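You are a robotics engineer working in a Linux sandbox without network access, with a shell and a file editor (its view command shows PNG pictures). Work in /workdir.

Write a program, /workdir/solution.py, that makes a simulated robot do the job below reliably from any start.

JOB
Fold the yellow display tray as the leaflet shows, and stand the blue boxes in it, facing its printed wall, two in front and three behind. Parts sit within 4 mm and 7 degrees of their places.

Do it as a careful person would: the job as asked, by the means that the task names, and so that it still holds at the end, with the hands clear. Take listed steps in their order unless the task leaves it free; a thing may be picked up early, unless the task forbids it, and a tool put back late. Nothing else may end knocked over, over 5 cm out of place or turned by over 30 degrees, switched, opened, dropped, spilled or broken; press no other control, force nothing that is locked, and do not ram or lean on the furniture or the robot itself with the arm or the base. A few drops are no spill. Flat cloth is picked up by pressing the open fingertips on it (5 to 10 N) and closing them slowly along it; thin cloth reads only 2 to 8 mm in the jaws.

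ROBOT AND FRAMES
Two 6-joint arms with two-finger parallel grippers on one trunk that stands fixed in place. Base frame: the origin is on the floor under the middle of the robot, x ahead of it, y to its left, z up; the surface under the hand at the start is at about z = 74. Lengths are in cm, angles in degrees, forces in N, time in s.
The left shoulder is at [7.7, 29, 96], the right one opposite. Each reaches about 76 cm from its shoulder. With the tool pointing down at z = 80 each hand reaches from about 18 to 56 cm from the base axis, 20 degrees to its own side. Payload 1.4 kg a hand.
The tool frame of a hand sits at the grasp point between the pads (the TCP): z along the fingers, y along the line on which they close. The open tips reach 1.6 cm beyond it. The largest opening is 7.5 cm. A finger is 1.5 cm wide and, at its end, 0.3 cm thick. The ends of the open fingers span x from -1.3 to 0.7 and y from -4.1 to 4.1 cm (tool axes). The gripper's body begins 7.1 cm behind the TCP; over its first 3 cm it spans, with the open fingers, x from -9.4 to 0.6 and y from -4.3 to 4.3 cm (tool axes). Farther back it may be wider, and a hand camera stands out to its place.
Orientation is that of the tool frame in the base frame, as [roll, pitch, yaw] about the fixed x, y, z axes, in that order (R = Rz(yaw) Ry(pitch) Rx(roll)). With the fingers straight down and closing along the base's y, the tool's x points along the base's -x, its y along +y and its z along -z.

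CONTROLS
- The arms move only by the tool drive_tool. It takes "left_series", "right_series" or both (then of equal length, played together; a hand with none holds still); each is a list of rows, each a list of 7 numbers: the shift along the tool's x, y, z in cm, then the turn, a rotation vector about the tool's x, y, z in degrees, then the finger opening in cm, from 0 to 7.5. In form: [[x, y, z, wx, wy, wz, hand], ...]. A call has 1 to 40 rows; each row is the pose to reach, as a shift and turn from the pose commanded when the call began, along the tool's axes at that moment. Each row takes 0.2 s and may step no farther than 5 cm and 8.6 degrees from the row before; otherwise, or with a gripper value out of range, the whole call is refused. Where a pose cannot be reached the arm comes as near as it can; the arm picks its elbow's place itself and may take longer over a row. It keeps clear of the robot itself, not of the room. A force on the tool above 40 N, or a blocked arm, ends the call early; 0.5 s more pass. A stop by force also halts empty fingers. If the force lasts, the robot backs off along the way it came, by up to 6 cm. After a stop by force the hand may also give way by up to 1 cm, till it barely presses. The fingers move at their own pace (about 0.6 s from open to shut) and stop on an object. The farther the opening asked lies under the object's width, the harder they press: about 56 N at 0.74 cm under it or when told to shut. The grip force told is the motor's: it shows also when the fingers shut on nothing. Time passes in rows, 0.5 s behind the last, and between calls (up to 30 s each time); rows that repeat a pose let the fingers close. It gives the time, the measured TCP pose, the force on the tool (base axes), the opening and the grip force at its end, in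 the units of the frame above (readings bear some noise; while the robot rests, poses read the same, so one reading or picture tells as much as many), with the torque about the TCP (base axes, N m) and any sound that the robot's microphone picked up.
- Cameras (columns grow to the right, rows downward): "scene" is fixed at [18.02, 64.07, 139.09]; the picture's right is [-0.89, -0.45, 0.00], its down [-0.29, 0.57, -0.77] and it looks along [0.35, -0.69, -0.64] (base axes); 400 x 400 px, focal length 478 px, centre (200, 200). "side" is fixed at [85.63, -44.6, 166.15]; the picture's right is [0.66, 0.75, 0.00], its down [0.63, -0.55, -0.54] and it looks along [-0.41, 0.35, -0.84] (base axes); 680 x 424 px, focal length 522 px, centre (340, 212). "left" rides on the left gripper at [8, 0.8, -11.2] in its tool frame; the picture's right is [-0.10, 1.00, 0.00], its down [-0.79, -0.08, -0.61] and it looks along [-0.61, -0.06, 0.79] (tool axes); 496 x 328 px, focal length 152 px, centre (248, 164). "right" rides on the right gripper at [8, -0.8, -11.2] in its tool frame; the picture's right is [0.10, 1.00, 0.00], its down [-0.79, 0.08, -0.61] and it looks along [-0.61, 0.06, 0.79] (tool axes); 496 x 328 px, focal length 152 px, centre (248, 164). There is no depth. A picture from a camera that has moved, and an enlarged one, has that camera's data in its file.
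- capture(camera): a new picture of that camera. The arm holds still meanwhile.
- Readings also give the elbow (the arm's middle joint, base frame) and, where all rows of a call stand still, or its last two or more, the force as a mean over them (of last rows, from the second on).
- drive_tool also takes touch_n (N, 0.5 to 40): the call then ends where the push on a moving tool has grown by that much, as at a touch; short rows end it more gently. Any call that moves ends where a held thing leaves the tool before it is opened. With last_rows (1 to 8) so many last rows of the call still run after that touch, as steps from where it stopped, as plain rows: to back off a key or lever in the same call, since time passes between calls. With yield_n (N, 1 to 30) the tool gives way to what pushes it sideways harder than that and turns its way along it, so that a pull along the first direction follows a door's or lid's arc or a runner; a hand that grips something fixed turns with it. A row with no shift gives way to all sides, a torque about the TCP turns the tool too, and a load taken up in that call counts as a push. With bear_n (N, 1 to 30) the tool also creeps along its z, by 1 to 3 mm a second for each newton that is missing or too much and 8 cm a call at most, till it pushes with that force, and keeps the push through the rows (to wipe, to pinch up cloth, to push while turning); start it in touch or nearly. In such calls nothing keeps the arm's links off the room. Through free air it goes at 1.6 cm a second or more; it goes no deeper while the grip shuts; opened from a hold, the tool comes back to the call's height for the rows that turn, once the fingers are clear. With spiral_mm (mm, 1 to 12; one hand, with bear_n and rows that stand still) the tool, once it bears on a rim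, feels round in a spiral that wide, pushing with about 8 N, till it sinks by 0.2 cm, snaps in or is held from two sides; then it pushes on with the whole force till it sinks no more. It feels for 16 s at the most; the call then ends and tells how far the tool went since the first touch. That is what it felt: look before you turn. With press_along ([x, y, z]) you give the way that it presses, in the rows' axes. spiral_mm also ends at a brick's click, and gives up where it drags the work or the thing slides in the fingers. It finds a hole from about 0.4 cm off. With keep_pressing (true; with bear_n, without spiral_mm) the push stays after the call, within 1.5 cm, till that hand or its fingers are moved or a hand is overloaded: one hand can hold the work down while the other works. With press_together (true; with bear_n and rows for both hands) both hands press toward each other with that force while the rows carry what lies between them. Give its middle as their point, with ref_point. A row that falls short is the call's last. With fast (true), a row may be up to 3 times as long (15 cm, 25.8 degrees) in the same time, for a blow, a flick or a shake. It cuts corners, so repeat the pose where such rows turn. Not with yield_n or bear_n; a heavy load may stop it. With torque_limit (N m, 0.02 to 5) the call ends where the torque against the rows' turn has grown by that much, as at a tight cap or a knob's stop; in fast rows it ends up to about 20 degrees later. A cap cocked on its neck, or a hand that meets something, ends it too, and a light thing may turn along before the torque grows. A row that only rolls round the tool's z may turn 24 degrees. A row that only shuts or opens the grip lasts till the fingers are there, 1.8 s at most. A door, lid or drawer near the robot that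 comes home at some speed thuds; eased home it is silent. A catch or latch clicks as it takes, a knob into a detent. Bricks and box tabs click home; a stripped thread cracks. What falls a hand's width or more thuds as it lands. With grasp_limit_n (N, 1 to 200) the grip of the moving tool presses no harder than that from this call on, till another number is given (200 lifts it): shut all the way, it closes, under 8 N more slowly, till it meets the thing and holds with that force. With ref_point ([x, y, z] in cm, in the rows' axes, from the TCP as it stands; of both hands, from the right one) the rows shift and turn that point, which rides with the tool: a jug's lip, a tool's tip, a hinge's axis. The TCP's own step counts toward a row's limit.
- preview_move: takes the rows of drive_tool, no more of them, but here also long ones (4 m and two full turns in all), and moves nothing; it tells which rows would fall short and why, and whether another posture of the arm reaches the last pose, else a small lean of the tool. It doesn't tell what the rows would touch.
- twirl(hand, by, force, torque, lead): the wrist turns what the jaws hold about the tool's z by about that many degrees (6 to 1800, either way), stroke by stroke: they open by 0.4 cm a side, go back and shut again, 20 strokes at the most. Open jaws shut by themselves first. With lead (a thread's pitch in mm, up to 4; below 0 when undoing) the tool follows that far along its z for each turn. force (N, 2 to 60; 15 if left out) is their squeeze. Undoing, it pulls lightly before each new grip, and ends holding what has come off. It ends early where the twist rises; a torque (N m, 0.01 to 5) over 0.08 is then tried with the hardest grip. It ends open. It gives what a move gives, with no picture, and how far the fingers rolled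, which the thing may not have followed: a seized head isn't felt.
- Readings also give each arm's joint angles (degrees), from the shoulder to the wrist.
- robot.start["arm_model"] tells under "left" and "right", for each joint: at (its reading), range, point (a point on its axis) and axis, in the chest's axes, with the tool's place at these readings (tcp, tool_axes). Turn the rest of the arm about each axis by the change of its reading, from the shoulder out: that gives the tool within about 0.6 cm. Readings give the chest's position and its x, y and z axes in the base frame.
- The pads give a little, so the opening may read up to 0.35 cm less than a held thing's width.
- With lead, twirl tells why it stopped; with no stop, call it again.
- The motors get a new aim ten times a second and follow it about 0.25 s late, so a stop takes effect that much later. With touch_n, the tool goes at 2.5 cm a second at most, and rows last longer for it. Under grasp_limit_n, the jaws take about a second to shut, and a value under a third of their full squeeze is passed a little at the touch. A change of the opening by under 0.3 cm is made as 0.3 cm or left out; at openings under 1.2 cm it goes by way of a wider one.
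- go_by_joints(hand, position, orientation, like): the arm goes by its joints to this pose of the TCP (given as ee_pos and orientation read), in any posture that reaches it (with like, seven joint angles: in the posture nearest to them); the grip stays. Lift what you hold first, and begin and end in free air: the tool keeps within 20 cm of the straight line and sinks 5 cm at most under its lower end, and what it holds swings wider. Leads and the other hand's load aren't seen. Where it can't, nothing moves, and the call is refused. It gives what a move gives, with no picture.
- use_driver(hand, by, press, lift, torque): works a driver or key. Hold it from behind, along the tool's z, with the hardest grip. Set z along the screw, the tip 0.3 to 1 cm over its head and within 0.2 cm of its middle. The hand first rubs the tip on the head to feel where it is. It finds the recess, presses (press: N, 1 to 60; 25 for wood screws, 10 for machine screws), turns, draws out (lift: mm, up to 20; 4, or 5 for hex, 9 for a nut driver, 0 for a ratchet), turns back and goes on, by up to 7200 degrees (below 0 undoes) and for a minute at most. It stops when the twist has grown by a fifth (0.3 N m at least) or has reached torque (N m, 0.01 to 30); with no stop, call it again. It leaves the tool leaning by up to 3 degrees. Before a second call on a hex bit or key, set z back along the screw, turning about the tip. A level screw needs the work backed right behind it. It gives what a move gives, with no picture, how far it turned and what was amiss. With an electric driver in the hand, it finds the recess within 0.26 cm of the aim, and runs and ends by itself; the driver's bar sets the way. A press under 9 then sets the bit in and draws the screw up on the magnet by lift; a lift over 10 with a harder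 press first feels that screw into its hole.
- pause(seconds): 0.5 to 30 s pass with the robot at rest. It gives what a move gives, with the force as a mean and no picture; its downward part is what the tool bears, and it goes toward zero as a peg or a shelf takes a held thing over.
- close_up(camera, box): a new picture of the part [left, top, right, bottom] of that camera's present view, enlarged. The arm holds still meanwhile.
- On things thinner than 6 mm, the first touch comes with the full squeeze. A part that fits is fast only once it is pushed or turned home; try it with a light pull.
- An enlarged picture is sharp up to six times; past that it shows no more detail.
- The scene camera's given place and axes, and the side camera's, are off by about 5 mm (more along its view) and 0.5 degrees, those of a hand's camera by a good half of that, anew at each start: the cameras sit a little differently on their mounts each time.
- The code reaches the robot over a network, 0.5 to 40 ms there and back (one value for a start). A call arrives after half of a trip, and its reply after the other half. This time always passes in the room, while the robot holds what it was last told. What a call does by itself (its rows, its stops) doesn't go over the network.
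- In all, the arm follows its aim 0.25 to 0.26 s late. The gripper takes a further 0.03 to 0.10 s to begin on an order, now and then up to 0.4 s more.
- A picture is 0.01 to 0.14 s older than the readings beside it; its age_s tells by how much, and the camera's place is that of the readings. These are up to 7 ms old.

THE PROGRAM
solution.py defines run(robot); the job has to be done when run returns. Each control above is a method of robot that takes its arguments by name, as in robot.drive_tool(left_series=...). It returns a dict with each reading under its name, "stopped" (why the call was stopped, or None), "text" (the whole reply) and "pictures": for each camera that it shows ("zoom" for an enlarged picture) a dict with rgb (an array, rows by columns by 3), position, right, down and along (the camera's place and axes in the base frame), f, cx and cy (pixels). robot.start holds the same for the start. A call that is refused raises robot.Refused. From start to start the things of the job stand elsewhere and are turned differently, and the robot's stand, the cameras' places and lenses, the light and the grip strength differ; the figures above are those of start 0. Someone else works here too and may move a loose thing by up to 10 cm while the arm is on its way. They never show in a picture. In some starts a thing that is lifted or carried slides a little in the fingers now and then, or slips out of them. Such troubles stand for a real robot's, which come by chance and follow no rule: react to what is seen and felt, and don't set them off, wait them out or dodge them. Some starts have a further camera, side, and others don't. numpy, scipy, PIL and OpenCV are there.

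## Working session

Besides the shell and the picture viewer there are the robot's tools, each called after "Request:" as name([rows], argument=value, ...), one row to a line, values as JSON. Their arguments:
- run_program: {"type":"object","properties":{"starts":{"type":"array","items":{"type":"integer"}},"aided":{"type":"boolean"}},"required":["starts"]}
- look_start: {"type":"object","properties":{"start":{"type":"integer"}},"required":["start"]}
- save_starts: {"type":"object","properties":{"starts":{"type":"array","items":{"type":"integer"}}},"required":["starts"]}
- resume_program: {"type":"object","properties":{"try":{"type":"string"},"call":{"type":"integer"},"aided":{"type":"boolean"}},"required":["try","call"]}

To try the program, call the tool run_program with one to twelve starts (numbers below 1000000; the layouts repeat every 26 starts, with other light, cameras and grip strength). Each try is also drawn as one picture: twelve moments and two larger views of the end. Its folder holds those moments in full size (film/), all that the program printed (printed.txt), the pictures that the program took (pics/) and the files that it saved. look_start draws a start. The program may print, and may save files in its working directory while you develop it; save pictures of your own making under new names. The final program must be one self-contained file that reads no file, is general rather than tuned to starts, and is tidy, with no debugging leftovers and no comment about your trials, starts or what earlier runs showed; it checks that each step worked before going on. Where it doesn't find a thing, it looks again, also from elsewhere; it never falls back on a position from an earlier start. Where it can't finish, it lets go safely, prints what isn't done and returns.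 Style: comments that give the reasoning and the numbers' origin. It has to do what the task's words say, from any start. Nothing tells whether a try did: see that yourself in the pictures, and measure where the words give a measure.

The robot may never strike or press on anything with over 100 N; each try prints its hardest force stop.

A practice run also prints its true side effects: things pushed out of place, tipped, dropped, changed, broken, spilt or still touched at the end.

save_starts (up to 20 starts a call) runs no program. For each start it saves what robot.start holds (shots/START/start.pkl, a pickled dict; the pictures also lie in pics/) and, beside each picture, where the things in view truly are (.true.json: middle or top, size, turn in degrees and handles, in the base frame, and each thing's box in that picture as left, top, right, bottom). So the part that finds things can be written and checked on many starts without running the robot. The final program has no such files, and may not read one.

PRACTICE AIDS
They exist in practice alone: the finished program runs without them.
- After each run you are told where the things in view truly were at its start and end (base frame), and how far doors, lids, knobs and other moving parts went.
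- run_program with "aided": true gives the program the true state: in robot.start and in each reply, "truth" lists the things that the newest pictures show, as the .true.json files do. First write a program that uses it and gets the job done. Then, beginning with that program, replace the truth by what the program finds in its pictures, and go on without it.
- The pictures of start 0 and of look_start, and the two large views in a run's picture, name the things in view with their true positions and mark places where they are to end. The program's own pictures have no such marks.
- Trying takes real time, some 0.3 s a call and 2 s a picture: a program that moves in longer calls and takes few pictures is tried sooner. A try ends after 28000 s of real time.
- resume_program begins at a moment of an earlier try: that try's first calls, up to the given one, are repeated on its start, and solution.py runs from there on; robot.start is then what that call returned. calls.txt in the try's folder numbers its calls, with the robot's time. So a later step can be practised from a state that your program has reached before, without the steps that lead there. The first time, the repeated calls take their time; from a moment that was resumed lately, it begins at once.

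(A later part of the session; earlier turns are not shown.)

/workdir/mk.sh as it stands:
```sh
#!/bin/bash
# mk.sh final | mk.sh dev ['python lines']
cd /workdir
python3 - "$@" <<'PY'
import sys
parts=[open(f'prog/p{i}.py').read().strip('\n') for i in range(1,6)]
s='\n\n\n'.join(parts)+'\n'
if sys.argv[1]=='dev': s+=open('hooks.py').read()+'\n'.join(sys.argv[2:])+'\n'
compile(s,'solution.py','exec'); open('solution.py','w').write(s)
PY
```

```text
truly, at the end (base frame, cm): yellow display tray middle [36.7, -1.0, 74.1], turned -95.0 degrees; cistern block box middle [39.2, -7.7, 78.4], turned -94.0 degrees; cistern block box middle [39.5, -1.2, 78.4], turned -95.0 degrees; cistern block box middle [33.3, -4.2, 78.4], turned -94.0 degrees; cistern block box middle [33.9, 2.4, 78.4], turned -95.0 degrees; cistern block box middle [40.2, 5.2, 78.4], turned -95.0 degrees; yellow display tray right wall top middle [35.8, -12.0, 79.5], turned to 89.0 degrees (shut 90.0, open 0.0); yellow display tray right outer wall middle [35.7, -12.3, 76.8], turned to 89.5 degrees (shut 90.0, open 0.0); yellow display tray right front ear middle [31.9, -11.7, 76.7], turned to 89.6 degrees (shut 90.0, open 0.0); yellow display tray right inner wall middle [35.8, -11.6, 76.9], turned to 90.3 degrees (shut 90.0, open 0.0); yellow display tray right back ear middle [39.6, -12.3, 76.7], turned to 89.6 degrees (shut 90.0, open 0.0); yellow display tray left wall top middle [37.6, 10.0, 79.5], turned to 88.7 degrees (shut 90.0, open 0.0); yellow display tray left front ear middle [33.7, 10.3, 76.7], turned to 89.6 degrees (shut 90.0, open 0.0); yellow display tray left outer wall middle [37.6, 10.3, 76.8], turned to 89.5 degrees (shut 90.0, open 0.0); yellow display tray left inner wall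 middle [37.5, 9.6, 76.9], turned to 90.5 degrees (shut 90.0, open 0.0); yellow display tray left back ear middle [41.4, 9.6, 76.7], turned to 89.6 degrees (shut 90.0, open 0.0)
truly, parts that move: yellow display tray right front ear turns from 90 (shut) to 0 (open) degrees: 0 at the start, -77 to 162.7 on the way, 89.6 at the end; yellow display tray right inner wall turns from 90 (shut) to 0 (open) degrees: 0 at the start, 0 to 111.1 on the way, 90.3 at the end; yellow display tray right wall top turns from 90 (shut) to 0 (open) degrees: 0 at the start, 0 to 95.8 on the way, 89 at the end; yellow display tray front wall turns from 90 (shut) to 0 (open) degrees: 0 at the start, 0 to 160.7 on the way, 89.4 at the end; yellow display tray right outer wall turns from 90 (shut) to 0 (open) degrees: 0 at the start, -0.1 to 90.6 on the way, 89.5 at the end; yellow display tray left front ear turns from 90 (shut) to 0 (open) degrees: 0 at the start, -77 to 162.4 on the way, 89.6 at the end; yellow display tray right back ear turns from 90 (shut) to 0 (open) degrees: 0 at the start, -52.6 to 153.7 on the way, 89.6 at the end; yellow display tray left outer wall turns from 90 (shut) to 0 (open) degrees: 0 at the start, -0.5 to 90.6 on the way, 89.5 at the end
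standing the boxes in the tray: stopped in row 3 (left hand): the held thing left the tool; the commanded pose is now the measured one; looking again
Done: the tray is locked and the five boxes stand in their places.

start 115: the program ran to its end; ended at 848 s after 415 calls; force stops 2, the hardest at 40 N; side effects: none; picture: runs/095_start115/film.png
truly, at the start (base frame, cm): yellow display tray middle [47.2, -6.9, 74.1], turned -91.0 degrees; cistern block box middle [40.4, 20.1, 78.1], turned -107.0 degrees; cistern block box middle [49.7, 25.2, 78.1], turned -81.0 degrees; cistern block box middle [28.3, -24.8, 78.1], turned -69.0 degrees; cistern block box middle [41.0, -40.0, 78.1], turned -106.0 degrees; cistern block box middle [57.0, -37.3, 78.1], turned -111.0 degrees; yellow display tray right front ear middle [37.5, -20.8, 74.1], turned to 0.0 degrees (shut 90.0, open 0.0); yellow display tray right outer wall middle [46.9, -20.9, 74.1], turned to 0.0 degrees (shut 90.0, open 0.0); yellow display tray front wall middle [37.7, -6.7, 74.1], turned to 0.0 degrees (shut 90.0, open 0.0); yellow display tray right wall top middle [46.8, -23.9, 74.1], turned to 0.0 degrees (shut 90.0, open 0.0); yellow display tray right inner wall middle [46.7, -26.8, 74.1], turned to 0.0 degrees (shut 90.0, open 0.0); yellow display tray right back ear middle [56.3, -21.2, 74.1], turned to 0.0 degrees (shut 90.0, open 0.0); yellow display tray back wall middle [56.8, -7.1, 74.1], turned to 0.0 degrees (shut 90.0, open 0.0); yellow display tray left front ear middle [38.1, 7.4, 74.1], turned to 0.0 degrees (shut 90.0, open 0.0); yellow display tray left outer wall middle [47.6, 7.1, 74.1], turned to 0.0 degrees (shut 90.0, open 0.0); yellow display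 tray left wall top middle [47.6, 10.1, 74.1], turned to 0.0 degrees (shut 90.0, open 0.0)
truly, at the end (base frame, cm): yellow display tray middle [34.9, -2.4, 74.1], turned -98.0 degrees; cistern block box middle [60.1, 22.9, 78.1], turned -8.0 degrees; cistern block box middle [58.3, 12.2, 78.1], turned -18.0 degrees; cistern block box middle [49.0, -43.1, 78.1], turned 164.0 degrees; cistern block box middle [39.9, -44.5, 78.1], turned 157.0 degrees; cistern block box middle [57.0, -37.3, 78.1], turned -111.0 degrees; yellow display tray right wall top middle [32.9, -16.9, 78.6], turned to 34.7 degrees (shut 90.0, open 0.0); yellow display tray right inner wall middle [33.3, -14.5, 79.9], turned to 73.2 degrees (shut 90.0, open 0.0); yellow display tray left inner wall middle [37.6, 17.1, 75.2], turned to 21.5 degrees (shut 90.0, open 0.0); yellow display tray right outer wall middle [33.2, -15.3, 76.2], turned to 51.4 degrees (shut 90.0, open 0.0); yellow display tray right front ear middle [29.3, -13.1, 77.0], turned to 84.3 degrees (shut 90.0, open 0.0); yellow display tray right back ear middle [37.5, -14.2, 77.0], turned to 82.9 degrees (shut 90.0, open 0.0); yellow display tray left wall top middle [37.2, 14.4, 74.2], turned to 0.2 degrees (shut 90.0, open 0.0); yellow display tray left front ear middle [32.4, 9.3, 77.0], turned to 84.5 degrees (shut 90.0, open 0.0); yellow display tray left outer wall middle [36.8, 11.4, 74.2], turned to 0.7 degrees (shut 90.0, open 0.0); yellow display tray left back ear middle [40.6, 8.3, 77.0], turned to 83.0 degrees (shut 90.0, open 0.0)
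truly, parts that move: yellow display tray right front ear turns from 90 (shut) to 0 (open) degrees: 0 at the start, -40.5 to 162.6 on the way, 84.3 at the end; yellow display tray right outer wall turns from 90 (shut) to 0 (open) degrees: 0 at the start, -0.2 to 92.7 on the way, 51.4 at the end; yellow display tray front wall turns from 90 (shut) to 0 (open) degrees: 0 at the start, 0 to 150.6 on the way, 83.5 at the end; yellow display tray right wall top turns from 90 (shut) to 0 (open) degrees: 0 at the start, 0 to 61 on the way, 34.7 at the end; yellow display tray right inner wall turns from 90 (shut) to 0 (open) degrees: 0 at the start, 0 to 122.9 on the way, 73.2 at the end; yellow display tray right back ear turns from 90 (shut) to 0 (open) degrees: 0 at the start, -31.6 to 156.6 on the way, 82.9 at the end; yellow display tray back wall turns from 90 (shut) to 0 (open) degrees: 0 at the start, 0 to 148.3 on the way, 83.5 at the end; yellow display tray left front ear turns from 90 (shut) to 0 (open) degrees: 0 at the start, -40.5 to 162.4 on the way, 84.5 at the end
Not done: locking an end wall and all after it: it did not hold
```

```bash
cd /workdir && ls runs/095_start115 && ls runs/095_start115/pics | wc -l && cat runs/095_start115/printed.txt && grep -v "drive_tool$\|capture$" runs/095_start115/calls.txt | cut -c1-200 | head -20; for s in 104 105 106 109 113 114; do echo == $s; grep -v "drive_tool$\|capture$\|close_up$" runs/095_start$s/calls.txt | cut -c1-200 | head; done
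```

```text
calls.txt
film
film.png
pics
printed.txt
solution.py
156
Not done: locking an end wall and all after it: it did not hold
== 104
== 105
== 106
== 109
== 113
== 114
```

View /workdir/runs/095_start115/film.png

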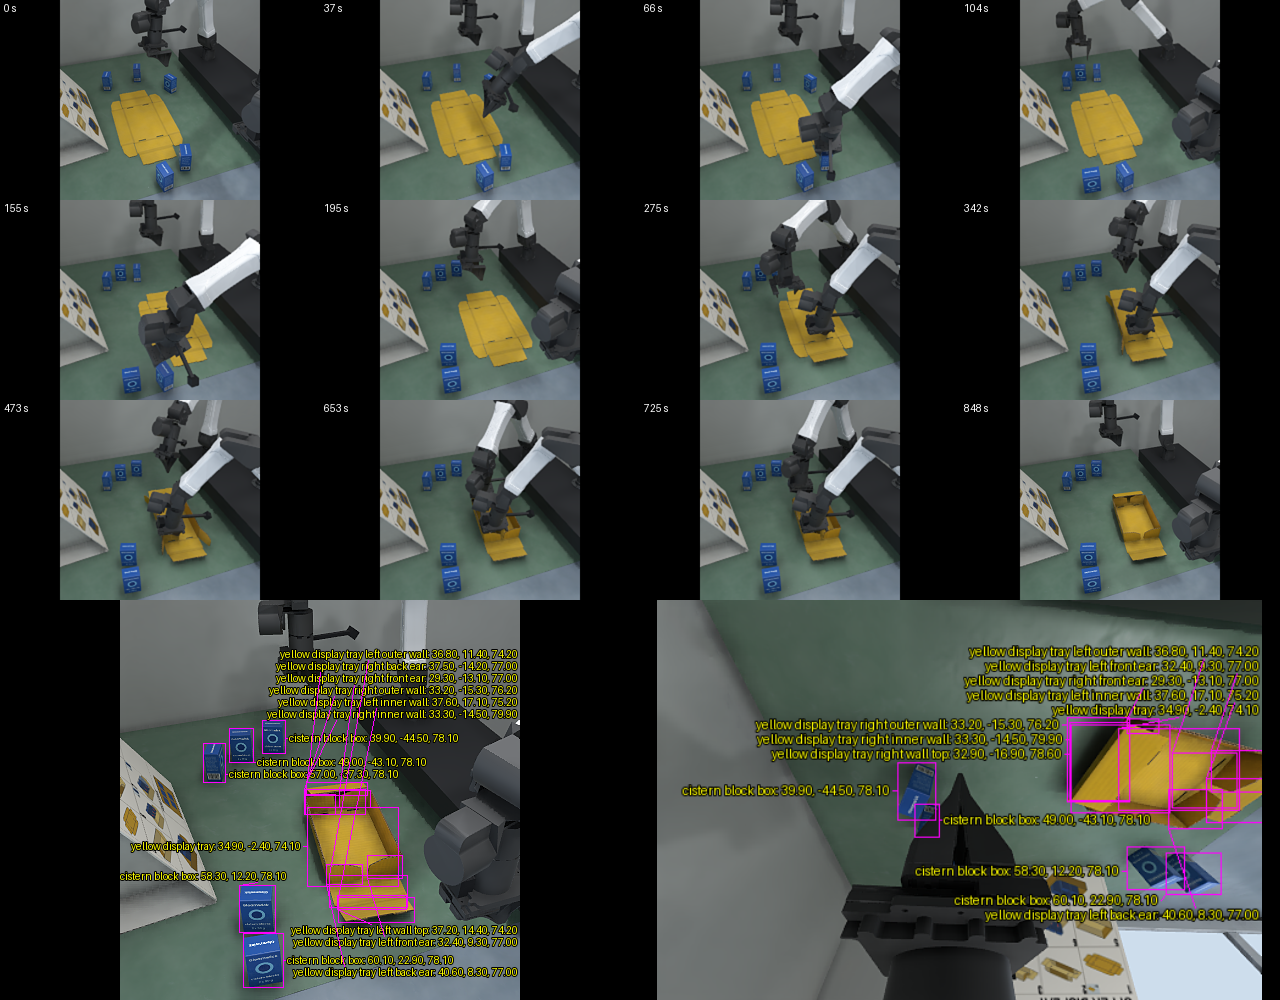

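```bash
cd /workdir && cat prog/p4.py
```

```text
# ---------------------------------------------------------------- folding

def finger_at(point, R, side, gap, force=(0, 0, 0), moment=(0, 0, 0), width=None, edge=0.0):
    """The pose that puts one finger's end at a point and loads it there: the finger that lies
    toward side. width is the jaws' true opening where card holds them apart."""
    width = gap if width is None else width
    lever = np.sign(R[:, 1] @ side) * width / 2 * R[:, 1] + edge * R[:, 0]
    return Pose(point - lever, R, gap, np.r_[force, np.cross(lever, force) + moment])


def end_way(*points):
    """Poses of the finger nearer the tray's middle, from (distance beyond the end's crease, height,
    roll, opening, force outward, force upward). 0.2 cm more allow for the finger's thickness."""
    return [finger_at(np.array([END_X[0] + out + 0.2, 0, up]), facing(90, 5, roll), -X, gap,
                      (push_out, 0, push_up))
            for out, up, roll, gap, push_out, push_up in points]


class Folder:
    """The folding moves, all written for the right hand in the tray's frame and mirrored.

    A crease springs back to about 0.6 * (its largest angle - 15), so whatever has to stand by
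    itself is folded to 150 degrees or more first."""

    ACROSS = facing(90, 6)   # jaws along the tray; the slight tilt sets the pads' corners down
    ALONG = facing(180, 6)   # jaws across the tray
    CORNER = 0.45            # from the middle of a finger's end to that corner

    # Ways round an end wall, for end_way. Against the bent flap's edge, which rides up the finger,
    # then up and in along an arc so wide that the finger never drags toward the creases, and back:
    LIFT = [(12.5, 2.5, 35, 0, 0, 0), (12.5, 0.7, 35, 0, 0, 0), (9.3, 0.8, 38, 0, -0.5, 0),
            (7.2, 1.3, 38, 0, -2, 0.5), (6.5, 2.6, 38, 0, -1.5, 1.5), (6.4, 5, 38, 0, -1.5, 1.5),
            (5, 7, 38, 0, -1.5, 1), (2.6, 8.3, 38, 0, -1.5, 0), (-0.5, 8.7, 38, 0, -1.5, 0),
            (3.6, 7.6, 38, 0, 0, 0), (5.2, 6.2, 38, 4.6, 0, 0), (4.3, 5.5, 38, 4.6, 0, 0)]
    RAISE = [(2.4, 6.7, 38, 4.6, -1, 0), (1.1, 7, 38, 4.6, -1, 0), (0.2, 7.1, 38, 4.6, -1.5, 0)]
    # The uncreased top is stiffer than the inner wall's crease. It gives first to a finger that
    # starts close by and slides away from it:
    BREAK = [(-1, 7.1, 38, 4.6, -2, -1), (-2.3, 6.4, 35, 4.6, -2, -2)]
    # It then rolls the inner wall down, while the other finger comes to back the outer wall:
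    ROLL = [(-2.8, 5.6, 30, 4.6, -1.5, -2), (-3.2, 4.2, 18, 4.4, -1, -3), (-3.2, 2.2, 0, 3.7, 0, -2)]
    # An end that is curled already is raised by the other finger, and held so for the roll:
    AGAIN = [(1.5, 8.2, 38, 7.4, 0, 0), (-2, 8.1, 38, 7.4, 0, 0), (-4, 8.2, 38, 7.4, -1.5, 1),
             (-5.4, 7.9, 38, 6.8, -3, 0), (-3.4, 6.5, 40, 4.2, -3, 0), (-2.9, 5.2, 35, 3.4, -3, -2),
             (-3.2, 3.9, 18, 3.5, -2.5, -3), (-3.2, 2.2, 0, 3.5, 0, -2)]
    # The jaws shut low down and rise meanwhile, which keeps the tabs from jamming on the floor:
    SQUEEZE = ([(-2.4, 1.4, 0, 2.8, 0, -1)] * 2 + [(-1.9, 1.6, 2, 2.2, 0, 0)] * 2
               + [(-1.4, 1.9, 4, 1.6, 0, 0.5)] * 2 + [(-0.85, 2.3, 2, 0.9, 0, 1)] * 2
               + [(-0.55, 2.5, 0, 0.3, 0, 0)] * 4)
    # If they jam all the same, a roll of the shut jaws lifts the inner wall against the outer one:
    UNJAM = [(-1, 2.6, 12, 0.3, 0, 1)] * 4 + [(-0.55, 2.5, 0, 0.3, 0, 0)] * 3

    def __init__(self, bench, porter):
        self.bench, self.porter, self.body, self.arms = bench, porter, bench.body, bench.arms
        self.jammed = False  # whether a long wall was last found too low to be gathered
        self.wrung = {sy: 0 for sy in SIDES}

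    @property
    def tray(self):
        return self.bench.tray

    def move(self, sx, poses, **how):
        self.body.move({self.arms[sx]: [self.tray.pose(sx, pose) for pose in poses]}, **how)

    def travel(self, sx, pose):
        """Go up from wherever the hand is, across above everything, and down to a pose."""
        arm, goal = self.arms[sx], self.tray.pose(sx, pose)
        if arm.aim.p[2] < TABLE_Z + 6.5:
            self.bench.rise(arm)
        self.body.travel({arm: goal.raised(max(0, OVER_BOXES - goal.p[2]))})
        if goal.p[2] < OVER_BOXES:
            self.body.move({arm: [goal]}, step=2.0)

    def reaches(self, sx, pose, room=5.0):
        return self.arms[sx].reaches(self.tray.pose(sx, pose), room=room)

    def lag(self, sx):
        """Where the fingertips are, from where they were sent, in the mirrored tray's frame."""
        arm = self.arms[sx]
        return (arm.now.p - arm.aim.p) @ self.tray.R * [sx, 1, 1]

    def finger(self, sx, side, edge=0.0):
        """Where the end of the finger that lies toward side is, in the mirrored tray's frame."""
        hand = self.arms[sx].now
        return max((self.tray.local(hand.p + hand.R @ [edge, s * hand.gap / 2, 0]) * [sx, 1, 1]
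                    for s in SIDES), key=lambda end: end @ side)

    def look(self, sx, *change):
        """Look at the tray, and at whether a box has been put in the way. A panel's angle shows
        only from beyond its edge, so the camera goes out over both corners of one end."""
        arm, bench, views = self.arms[sx], self.bench, []
        if arm.aim.p[2] < TABLE_Z + 6.5:
            bench.rise(arm)
        corners = [Pose(np.array([17.0, -1.5, 14.2]), facing(130, 22)),
                   Pose(np.array([15.2, 14.3, 14.3]), facing(175, 22, -15))]
        frame = self.tray if self.at_home(2) else Tray(HOME)
        for pose in sorted((frame.pose(sx, corner) for corner in corners),
                           key=lambda pose: -np.trace(pose.R.T @ arm.aim.R)):
            self.body.travel({arm: pose})
            views.append(self.body.look(arm))
        bench.see_tray(views, *change)
        if find_boxes(views, self.elbow_room(), self.tray, bench.boxes, 1):
            bench.count_boxes()

    def elbow_room(self):
        return footprint([self.tray.point(part) for part in ELBOW_ROOM])

    def at_home(self, slack=1.0):
        """The last term is for the front wall's right end, where the hand comes nearest the beam."""
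        off = self.tray.state[:3] - HOME
        return max(*np.abs(off) / [1.2, 2.0, 3.0], -(off[0] + 0.12 * off[2]) / 0.9) < slack

    def make_room(self):
        """See that the tray is at home, with no box in the hands' way."""
        for attempt in range(6):
            if self.at_home(1 if 0 < attempt < 3 else 2):
                self.porter.clear(self.elbow_room())
                return
            self.slide_home()
        raise Trouble("the tray would not slide")

    def slide_home(self):
        """Both hands press on the card and draw it along: the pads grip it better than it grips
        the table. To turn it they have to be far apart, on the end walls where those lie flat."""
        start = self.tray.state
        stages = [Tray(np.r_[start[:3] + t * (HOME - start[:3]), start[3:]])
                  for t in np.linspace(0, 1, 9)]
        swept = footprint([part for stage in stages for part in stage.parts()])
        self.porter.clear(distance_map(swept) < 1.5)
        nears = (-4, -1, 2) if start[Tray.WALLS[-1]] < 5 else (-1, 2)
        paths = {}
        for sx, arm in self.arms.items():
            out = 14.0 if start[Tray.ENDS[sx][0]] < 10 else 7.0
            ways = ([stage.pose(sx, Pose(np.array([out, near, 0.3]), facing(90, tilt, 10)))
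                     for stage, tilt in zip(stages, np.linspace(first, 5, 9))]
                    for near in nears for first in (5, 15, 25, 35, 45, -5, -15))
            way = next((way for way in ways if arm.reaches(way[0].raised(11), *way)), None)
            if not way:
                raise Trouble("the tray is out of reach")
            run = way[-1].p - way[0].p
            drag = np.r_[3 * run / max(np.linalg.norm(run), 0.7) - 8 * Z, 0, 0, 0]
            paths[arm] = ([way[0].raised(11), way[0].raised(1.5), way[0],
                           way[0]._replace(load=drag * [0, 0, 1, 0, 0, 0])]
                          + [pose._replace(load=drag) for pose in way[1:]] + [way[-1]] * 2)
        low = [arm for arm in paths if arm.aim.p[2] < OVER_BOXES - 1]
        if low:
            self.bench.rise(*low)
        self.body.travel({arm: path[0] for arm, path in paths.items()})
        self.body.move({arm: path[1:2] for arm, path in paths.items()}, step=2.0)
        self.body.move({arm: path[2:] for arm, path in paths.items()}, step=0.7)
        self.bench.rise(*paths)
        self.look(1)

    def hold(self, sx, x, y, push=20, lean=15):
        """Pin the card to the table with shut fingers, unless they do so already."""
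        arm = self.arms[sx]
        pose = Pose(np.array([x, y, 0.3]), facing(90, 5, lean))
        if arm.aim.load[2] < -10 and np.linalg.norm(arm.aim.p - self.tray.pose(sx, pose).p) < 1:
            return
        self.travel(sx, pose.raised(1.5))
        self.move(sx, [pose, pose._replace(load=np.r_[-push * Z, 0, 0, 0])], step=0.7)

    def pinch_up(self, sx, crease, out, R, length, angle, roll, stiffness, grip=12):
        """Lift a panel that lies too low to get a finger under. One finger pins the card just
        inside the crease, the other is drawn against the panel's edge, and the hand rolls about
        the first. stiffness (N cm a radian) is the moment that the roll is given. Returns whether
        the panel stayed between the jaws."""
        arm, axis = self.arms[sx], np.cross(out, Z)
        pin, span = crease - 0.9 * out, length * cos(angle) + 0.9
        gap = min(7.4, span + 0.8)
        heel = 4.0 if angle < 4 else 0.0  # N on the outer finger, lest it ride over the edge

        def at(point, turn, gap, force=(0, 0, 0), moment=0.0, width=None):
            return finger_at(point, rot(axis, turn) @ R, -out, gap, force, moment * axis, width,
                             self.CORNER)

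        def pinned():
            return self.finger(sx, -out, self.CORNER) * [1, 1, 0] + CARD * Z

        down = -(20 + heel) * Z
        self.travel(sx, at(pin + 1.5 * Z, -2, gap))
        self.move(sx, [at(pin, -2, gap), at(pin, -2, gap, down, -heel * gap)], step=0.8)
        self.move(sx, [at(pin, -2, 0.0, down, -heel * span, span)] * 6, grip=grip)
        width = arm.width
        if width < span - 1.6:  # more than a slip of the pinning finger: the other missed the edge
            roll = 0
        else:
            while not self.reaches(sx, at(pin, roll, 0.0, width=width), 6) and roll > 10:
                roll -= 1
            self.move(sx, [at(pin, r, 0.0, (-3 * out - 20 * Z) * np.interp(angle + r, [30, 60], [1, 0.7]),
                              stiffness * np.radians(min(r + 2, 0.4 * (angle + r) + 7)), width)
                           for r in np.linspace(0, roll, 8)], turn=4.0)
        # Opening while rolling back, still pinning, lets the panel go without shoving the tray.
        width, pin = arm.width, pinned()
        gaps = np.linspace(width, min(7.4, max(width + 2.5, span - 0.5)), 6)
        self.move(sx, [at(pin, r, g, -8 * Z) for r, g in zip(np.linspace(roll, roll / 2, 6), gaps)][1:],
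                  turn=7.0)
        pin = pinned()
        self.move(sx, [at(pin, roll / 2, gaps[-1]), at(pin + Z, roll / 2, gaps[-1]),
                       at(pin + 7 * Z, 0, gaps[-1])], step=2.0)
        return roll > 0 and width > 3.8

    def flap_height(self, sx):
        """How high the underside of an end flap's free edge is."""
        return self.tray.end_parts(sx)[2][4:, 2].min()

    def bend_flap(self, sx):
        """Crease an end flap while the blank is flat, so that a finger can get under it later.
        Bent much past 55 degrees, its crease would grow too soft to break the top's."""
        inner = Tray.ENDS[sx][2]
        angle = max(0, self.tray.state[inner])
        crease = np.array([16.9, 0, CARD])
        held = self.pinch_up(sx, crease, X, self.ACROSS, 5.6, angle, 52 - 1.2 * angle, 35)
        self.look(sx, [inner], 22 if held else max(angle, 7))

    def raise_wall(self, sy):
        """Take a long wall one stage further, with the right hand while the left one holds."""
        wall = Tray.WALLS[sy]
        angle = max(0, self.tray.state[wall])
        # The fingers are wedges that widen away from the robot: the back wall must pass them.
        self.hold(-1, 8.3, -2.5 if sy > 0 else 1)
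        if angle < 26 or self.jammed and angle < 45:
            self.jammed = False
            # Pressed down, the tips creep toward the robot, which is away from the back crease.
            crease = np.array([7, sy * WALL_Y + 0.5 * (sy > 0), CARD])
            roll, grip = (28, 15) if angle < 4 else (52, 12)  # an uncreased wall is stiffer
            self.pinch_up(1, crease, sy * Y, self.ALONG, WALL, angle, roll, 55, grip)
            self.look(1, [wall], angle + 13)
        elif angle < 62 - 3 * self.wrung[sy]:  # a fingertip on a lower wall would slew the tray
            self.wring_wall(sy, angle)
            self.look(1, [wall], angle if self.jammed else 65)
        else:
            self.press_wall_over(sy, angle)
            ears = [Tray.EARS[sx, sy] for sx in SIDES]  # the end flaps push them out
            self.look(1, [wall] + ears, (88, -30, -30))

    def wring_wall(self, sy, angle):
        """Gather a half-raised wall upright between the jaws and roll it on, up to 140 degrees."""
        arm, out, crease = self.arms[1], sy * Y, np.array([7, sy * WALL_Y, CARD / 2])
        axis = np.cross(out, Z)
        gap, rise = min(7.4, WALL * cos(angle) + 2), 0.4 * WALL * (1 - sin(angle))

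        def at(inside, up, roll, gap, push=0.0):
            return finger_at(crease - inside * out + (up + CARD / 2) * Z, rot(axis, roll) @ self.ALONG,
                             -out, gap, -push * Z, edge=self.CORNER)

        def astride(roll, height, share=1.0, gap=0.6):
            moment = share * 55 * np.radians(0.4 * (roll + 88) + 7) * axis
            return finger_at(crease + height * rot(axis, roll) @ Z, rot(axis, roll) @ self.ALONG,
                             -out, gap, moment=moment, width=0, edge=self.CORNER)

        # The wall's edge sticks to the pad and lifts the hand, which must not hold it down.
        self.travel(1, at(0.9, 2, 0, gap))
        self.move(1, [at(0.9, 0, 0, gap), at(0.9, 0, 0, gap, 12)]
                  + [at(0.5, *stage) for stage in zip(
                      np.linspace(0, rise, 8), (4, 8, 10, 10, 10, 8, 6, 4),
                      np.linspace(gap - 1.5, 0.6, 8), (12, 10, 8, 6, 4, 2, 0, 0))]
                  + [at(0.5, rise, 4, 0.6)] * 2)
        self.jammed = arm.width > 1.5
        if self.jammed:
            self.move(1, [at(0.9, rise, 0, gap)] * 4 + [at(0.9, 7, 0, gap)])
            return
        self.wrung[sy] += 1
        height = np.clip(self.tray.local(arm.now.p)[2] - 0.5, 1.3, 2.5)
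        roll = next((r for r in range(55, 20, -1) if self.reaches(1, astride(r, height))), 20)
        self.move(1, [astride(r, height) for r in np.linspace(4, roll, 9)], turn=6.0)
        self.move(1, [astride(roll + t * (-8 - roll), height, 1 - t) for t in np.linspace(0, 1, 9)]
                  + [astride(-8, height, 0, 2.5)] * 2 + [astride(-8, 7, 0, 2.5)], step=2.0, turn=8.0)

    def press_wall_over(self, sy, angle):
        """Push a standing wall on to 150 degrees with a fingertip, so that it comes back upright.
        From 137 degrees on its ears bear on the end flaps, which takes some 20 N more."""
        out, crease, radius = sy * Y, np.array([6, sy * WALL_Y, CARD / 2]), 4.4
        last, lead = 150 if angle < 78 else 153, np.zeros(3)

        def at(turn, moment=0.0, shift=np.zeros(3)):
            along, push = out * cos(turn) + Z * sin(turn), Z * cos(turn) - out * sin(turn)
            force = moment / radius * (push - 0.3 * along)  # the downward part holds the tray
            return finger_at(crease + radius * along - CARD / 2 * push + shift, self.ALONG, out, 3.2,
                             force, edge=self.CORNER)

        self.travel(1, at(angle - 17, 0, 3 * Z))
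        self.move(1, [at(angle - 17)])
        for turn in (95, 110, 122, 134, 142, 146, last):
            moment = 55 * np.radians(min(turn - angle, 0.4 * turn + 7))
            self.move(1, [at(turn, moment * np.interp(turn, [134, 148], [0.6, 1.6]), lead)])
            lead = lead - 0.7 * out * (out @ (self.lag(1) + lead))  # keeps the tip on its arc
        self.move(1, [at(turn, 0.67 * max(0, turn - 83)) for turn in np.linspace(last, 75, 8)[1:]]
                  + [at(75, 0, 4 * Z)], step=1.5)

    def turn_ear(self, sx, sy):
        """Take an ear by its end from above and swing it to 162 degrees."""
        arm, ear = self.arms[sx], Tray.EARS[sx, sy]
        radius, height = (5.2, 2.4) if sy < 0 else (5.4, 2.7)
        crease = np.array([EAR_X, sy * WALL_Y, CARD / 2 + height])

        def at(turn, gap=0.0, bent=0.0, hand_turn=None):
            hand_turn = turn if hand_turn is None else hand_turn
            load = np.r_[0, 0, -1.0 * (gap == 0 and turn > 40), 0, 0, -sy * 8 * np.radians(bent)]
            return Pose(crease + radius * rot(Z, -sy * turn) @ X,
                        facing(90 + sy * (90 - hand_turn)), gap, load)

        # The swinging gripper overhangs the tray's middle, so the other hand holds far out.
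        self.hold(-sx, 14.0 if self.tray.state[Tray.ENDS[-sx][0]] < 15 else 7.8, -0.6)
        angle = self.tray.state[ear]
        # One finger goes down behind the ear and sweeps it to where the wrist can turn.
        behind = crease + 4.8 * rot(Z, -sy * max(angle - 32, -58)) @ X
        for first in np.arange(max(0, angle), 88, 2):
            wide = finger_at(behind, at(first).R, sy * Y, 6.5)
            if self.reaches(sx, wide, 3):
                break
        self.travel(sx, wide.raised(4))
        self.move(sx, [wide, at(max(angle, first - 10), 3, hand_turn=first)] + [at(first)] * 9, grip=15)
        # Once it is over the card, an ear hardly shows. If it is lost, the next try starts farther in.
        expected = 84
        for stage in (np.linspace(max(first, 15), 90, 6), (105, 120, 140, 162)):
            self.move(sx, [at(turn, bent=0.4 * turn + 9) for turn in stage])
            if not 0.1 < arm.width < 0.8:
                expected = min(first + 35, 65)
                break
        self.move(sx, [at(turn, bent=max(0, turn - 80)) for turn in np.linspace(stage[-1], 85, 7)]
                  + [at(83, 2.5)] * 3 + [at(83, 2.5).raised(6)])
        self.look(sx, [ear], expected)

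    def break_top(self, sx):
        """Raise an end and crease its top. That works from 6.3 to 7.6 cm over the lowest crease,
        so the finger is steered to the middle of that span as it comes in."""
        crease, radius, lead = np.array([END_X[0], 0, CARD / 2]), 6.95, 0.0
        self.travel(sx, *end_way(self.LIFT[0]))
        self.move(sx, end_way(*self.LIFT))
        for pose in end_way(*self.RAISE):
            aim = pose.p + lead * (pose.p - crease) / radius
            self.move(sx, [pose._replace(p=aim)])
            lead -= 0.7 * (np.linalg.norm((self.finger(sx, -X) - crease)[::2]) - radius)
        self.move(sx, [pose.raised(lead) for pose in end_way(*self.BREAK)])

    def roll_in(self, sx):
        """Raise an end, roll its inner wall over the ears and squeeze it against the outer one."""
        arm = self.arms[sx]
        if self.tray.state[Tray.ENDS[sx][1:]].sum() < 55:
            self.break_top(sx)
            self.move(sx, end_way(*self.ROLL))
        else:
            self.travel(sx, *end_way(self.AGAIN[0]))
            self.move(sx, end_way(*self.AGAIN))
        self.move(sx, end_way(*self.SQUEEZE))
        if arm.width > 1.2:
            self.move(sx, end_way(*self.UNJAM))
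        caught = 0.6 < arm.width < 1.3  # three layers of card and the play between them
        if caught:
            self.lever_home(sx)
        self.body.move({arm: [arm.now._replace(gap=arm.aim.gap)] * 2})  # unload before letting go
        height = self.tray.local(arm.now.p)[2]
        self.move(sx, end_way(*[(-2, height, 0, 3.5, 0, 0)] * 2, (-2, 12, 0, 3.5, 0, 0)))
        self.look(sx, Tray.ENDS[sx], (90, 75, 105) if caught else (50, 50, 55))

    def lever_home(self, sx):
        """Pinch the doubled wall just under its top and roll the hand inward. The outer finger
        rocks on the wall's edge, so the inner one drives the inner wall down into its slots."""
        depth, thick, grip = 1.2, 0.9, 28

        def at(roll, gap=0.0, push=0.0, up=0.0):
            tip = np.array([END_X[0] - 0.8, 0, WALL - depth - thick * sin(roll) + up])
            return finger_at(tip, facing(90, 5, -roll), -X, gap, -push * Z, -grip * depth * bool(roll) * Y,
                             gap or thick + depth * sin(roll))

        self.move(sx, [at(0, 1.6, up=-1.6)] * 2 + [at(0, 1.6)] * 2)
        self.move(sx, [at(0, 1.6, up=-self.lag(sx)[2])])
        self.move(sx, [at(0)] * 5, grip=grip)
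        # Easing off in between lets tabs that bear on the floor slip on to their slots.
        for roll, push in ((5, 10), (10, 15), (15, 18), (20, 18), (25, 18), (20, 0), (25, 18)):
            self.move(sx, [at(roll, push=push)], turn=3.0)
            if self.clicks() >= 2:
                break

    def close_end(self, sx):
        """Raise an end wall, roll its inner wall over the ears and press the tabs home."""
        end, ears = Tray.ENDS[sx], [Tray.EARS[sx, sy] for sy in SIDES]
        for sy in SIDES:
            if self.tray.state[Tray.EARS[sx, sy]] < 70 and self.tray.state[end[0]] < 15:
                self.turn_ear(sx, sy)
        self.hold(-sx, 5.9, -0.6, 14, 21)
        if self.tray.state[end[0]] < 80:
            self.roll_in(sx)
        if self.tray.state[end[0]] < 15:  # ears that stand out over it wedge an end wall down
            self.tray.state[ears] = np.minimum(self.tray.state[ears], 65)
        elif self.tray.state[end[0]] >= 80:
            if self.press_home(sx):
                held = end + ears + list(Tray.WALLS.values()) * int(self.tray.locked.any())
                self.tray.state[held], self.tray.locked[held] = 89.2, True  # the walls lean a little
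            self.look(sx)

    def press_home(self, sx):
        """Press on an end wall's top, a little harder each time, to seat its tabs. The fingers'
        ends lie across the wall, which is the way that they slip off least."""
        arm = self.arms[sx]
        top = Pose(np.array([END_X[0] - 0.35, 0, 5.5]), facing(180), 1.5)
        self.travel(sx, top.raised(4))
        self.move(sx, [top.raised(0.8)])
        lead = np.zeros(3)
        for push in (4, 9, 14, 18, 21, 24, 27, 29):
            lead = (lead - 0.7 * (self.lag(sx) + lead)) * [1, 1, 0]
            self.move(sx, [top._replace(p=top.p + lead, load=np.r_[-push * Z, 0, 0, 0])], step=0.4)
            if self.lag(sx)[2] < -0.8 or push >= 24 and self.clicks() >= 2:
                break
        self.bench.rise(arm)
        return self.clicks() >= 2

    def clicks(self):
        """The tabs that have clicked since the last end was locked; an end has two."""
        locked = sum(self.tray.locked[Tray.ENDS[sx][0]] for sx in SIDES)
        return self.body.heard.count("click") - 2 * locked
```

```bash
cd /workdir && cat prog/p5.py
```

```text
# ---------------------------------------------------------------- the job

class Job:
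    def __init__(self, robot):
        self.refused = robot.Refused
        self.bench = Bench(robot)
        self.porter = Porter(self.bench)
        self.folder = Folder(self.bench, self.porter)

    def let_go(self):
        """Set down what the hands hold, unload and open them, and take them clear. The working
        hand goes before the one that pins the tray, and one that is hemmed in gets another turn."""
        bench = self.bench
        arms = sorted(bench.arms.values(), key=lambda arm: arm.now.p[2], reverse=True)
        for arm in arms * 2:
            with contextlib.suppress(Trouble, self.refused):
                while arm.holds_box and arm.aim.p[2] > TABLE_Z + 1:
                    height = arm.now.p[2]
                    bench.body.move({arm: [arm.aim.raised(-0.6)]}, step=0.3)
                    if arm.blocked and arm.now.p[2] > height - 0.3:
                        break
                if arm.aim.p[2] < OVER_BOXES - 0.5 or arm.width > arm.aim.gap + 1:
                    gap = min(7.5, arm.width + 1.2) if arm.width > 0.1 else 0.0
                    bench.body.move({arm: [arm.now._replace(gap=arm.aim.gap)]
                                     + [arm.now._replace(gap=gap)] * 3})
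                    bench.rise(arm)
        with contextlib.suppress(Trouble, self.refused):
            bench.park(*arms)

    def look_anew(self):
        self.bench.count_boxes()
        for sx in SIDES:
            if not self.bench.tray.locked[Tray.ENDS[sx][0]]:
                self.folder.look(sx)
        if self.bench.tray.closed:
            self.porter.inspect(self.bench.arms[1])

    def until(self, what, done, step, tries):
        """Repeat a step till it is done. After any trouble, let go and look at everything anew."""
        why, unsure = "it did not hold", False
        for left in range(tries, -1, -1):
            try:
                if unsure:
                    self.look_anew()
                    unsure = False
                if done():
                    return
                if left:
                    step()
            except (Trouble, self.refused) as trouble:
                why, unsure = str(trouble), True
                print(f"{what}: {why}; looking again")
                self.let_go()
        raise Trouble(f"{what} and all after it: {why}")

    def fold(self):
        folder, tray = self.folder, self.bench.tray

        def with_room(step, *sides):
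            return lambda: (folder.make_room(), step(*sides))

        for sx in SIDES:
            self.until("creasing an end flap", lambda: folder.flap_height(sx) > 1.45,
                       with_room(folder.bend_flap, sx), 8)
        for sy in SIDES:
            self.until("raising a long wall", lambda: tray.state[Tray.WALLS[sy]] > 85,
                       with_room(folder.raise_wall, sy), 16)
        for sx, sy in itertools.product((-1, 1), repeat=2):
            self.until("folding an ear in", lambda: tray.state[Tray.EARS[sx, sy]] > 70,
                       with_room(folder.turn_ear, sx, sy), 5)
        for sx in SIDES:
            self.until("locking an end wall", lambda: tray.locked[Tray.ENDS[sx][0]],
                       with_room(folder.close_end, sx), 5)

    def misfit(self, box, index):
        """How far a box is from a place, as a share of the 4 mm and 7 degrees allowed."""
        place = self.bench.place(index)
        return max(np.linalg.norm((box.middle - place.middle)[:2]) / 0.4,
                   abs(wrap(box.yaw - place.yaw, 360 if box.read > 0.7 else 180)) / 7,
                   0 if box.standing else np.inf)

    def next_place(self):
        """The place whose box is farthest askew, else the first empty one in the leaflet's order.
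        Part of what is allowed is kept as a margin for the measurement. It shrinks as a box is set
        down again and again, and once a box has passed, so that noise does not call it back."""
        wanting = {}
        for index in range(len(PLACES)):
            box = min(self.bench.boxes, key=lambda box: self.misfit(box, index))
            misfit = self.misfit(box, index)
            if misfit > {1: 0.5, 2: 0.55, 3: 0.65}.get(box.placings, 0.75):
                wanting[index] = misfit if misfit < 7 else 0  # 7: half the way to the next place
            else:
                box.placings = 0
        return max(wanting, key=wanting.get, default=None)

    def fill_next(self):
        bench, porter, index = self.bench, self.porter, self.next_place()
        if not bench.packed:
            porter.inspect(bench.arms[1])
        place = bench.place(index)
        loose = [box for box in bench.boxes
                 if all(self.misfit(box, i) > 3 for i in range(len(PLACES)) if i != index)]
        box = min(loose, key=lambda box: (box not in bench.packed, not box.standing,
                                          np.linalg.norm(box.middle - place.middle)))

        def goals():  # a box too far out to read its name is brought nearer first
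            return [bench.place(index)] if box.read or box.looks != 1 else []

        if not porter.carry(box, goals):
            porter.set_aside(box, footprint([]))

    def run(self):
        self.bench.survey()
        self.fold()
        self.until("standing the boxes in the tray", lambda: self.next_place() is None,
                   self.fill_next, 25)
        self.bench.park(*self.bench.arms.values())


def run(robot):
    job = Job(robot)
    try:
        job.run()
        print("Done: the tray is locked and the five boxes stand in their places.")
    except (Trouble, robot.Refused) as trouble:
        print(f"Not done: {trouble}")
        job.let_go()
```

```bash
cd /workdir && cp solution.py final_95.py && ./mk.sh dev 'MAXGO=8' 'MAXCARRY=30'
```

```text
(no output)
```

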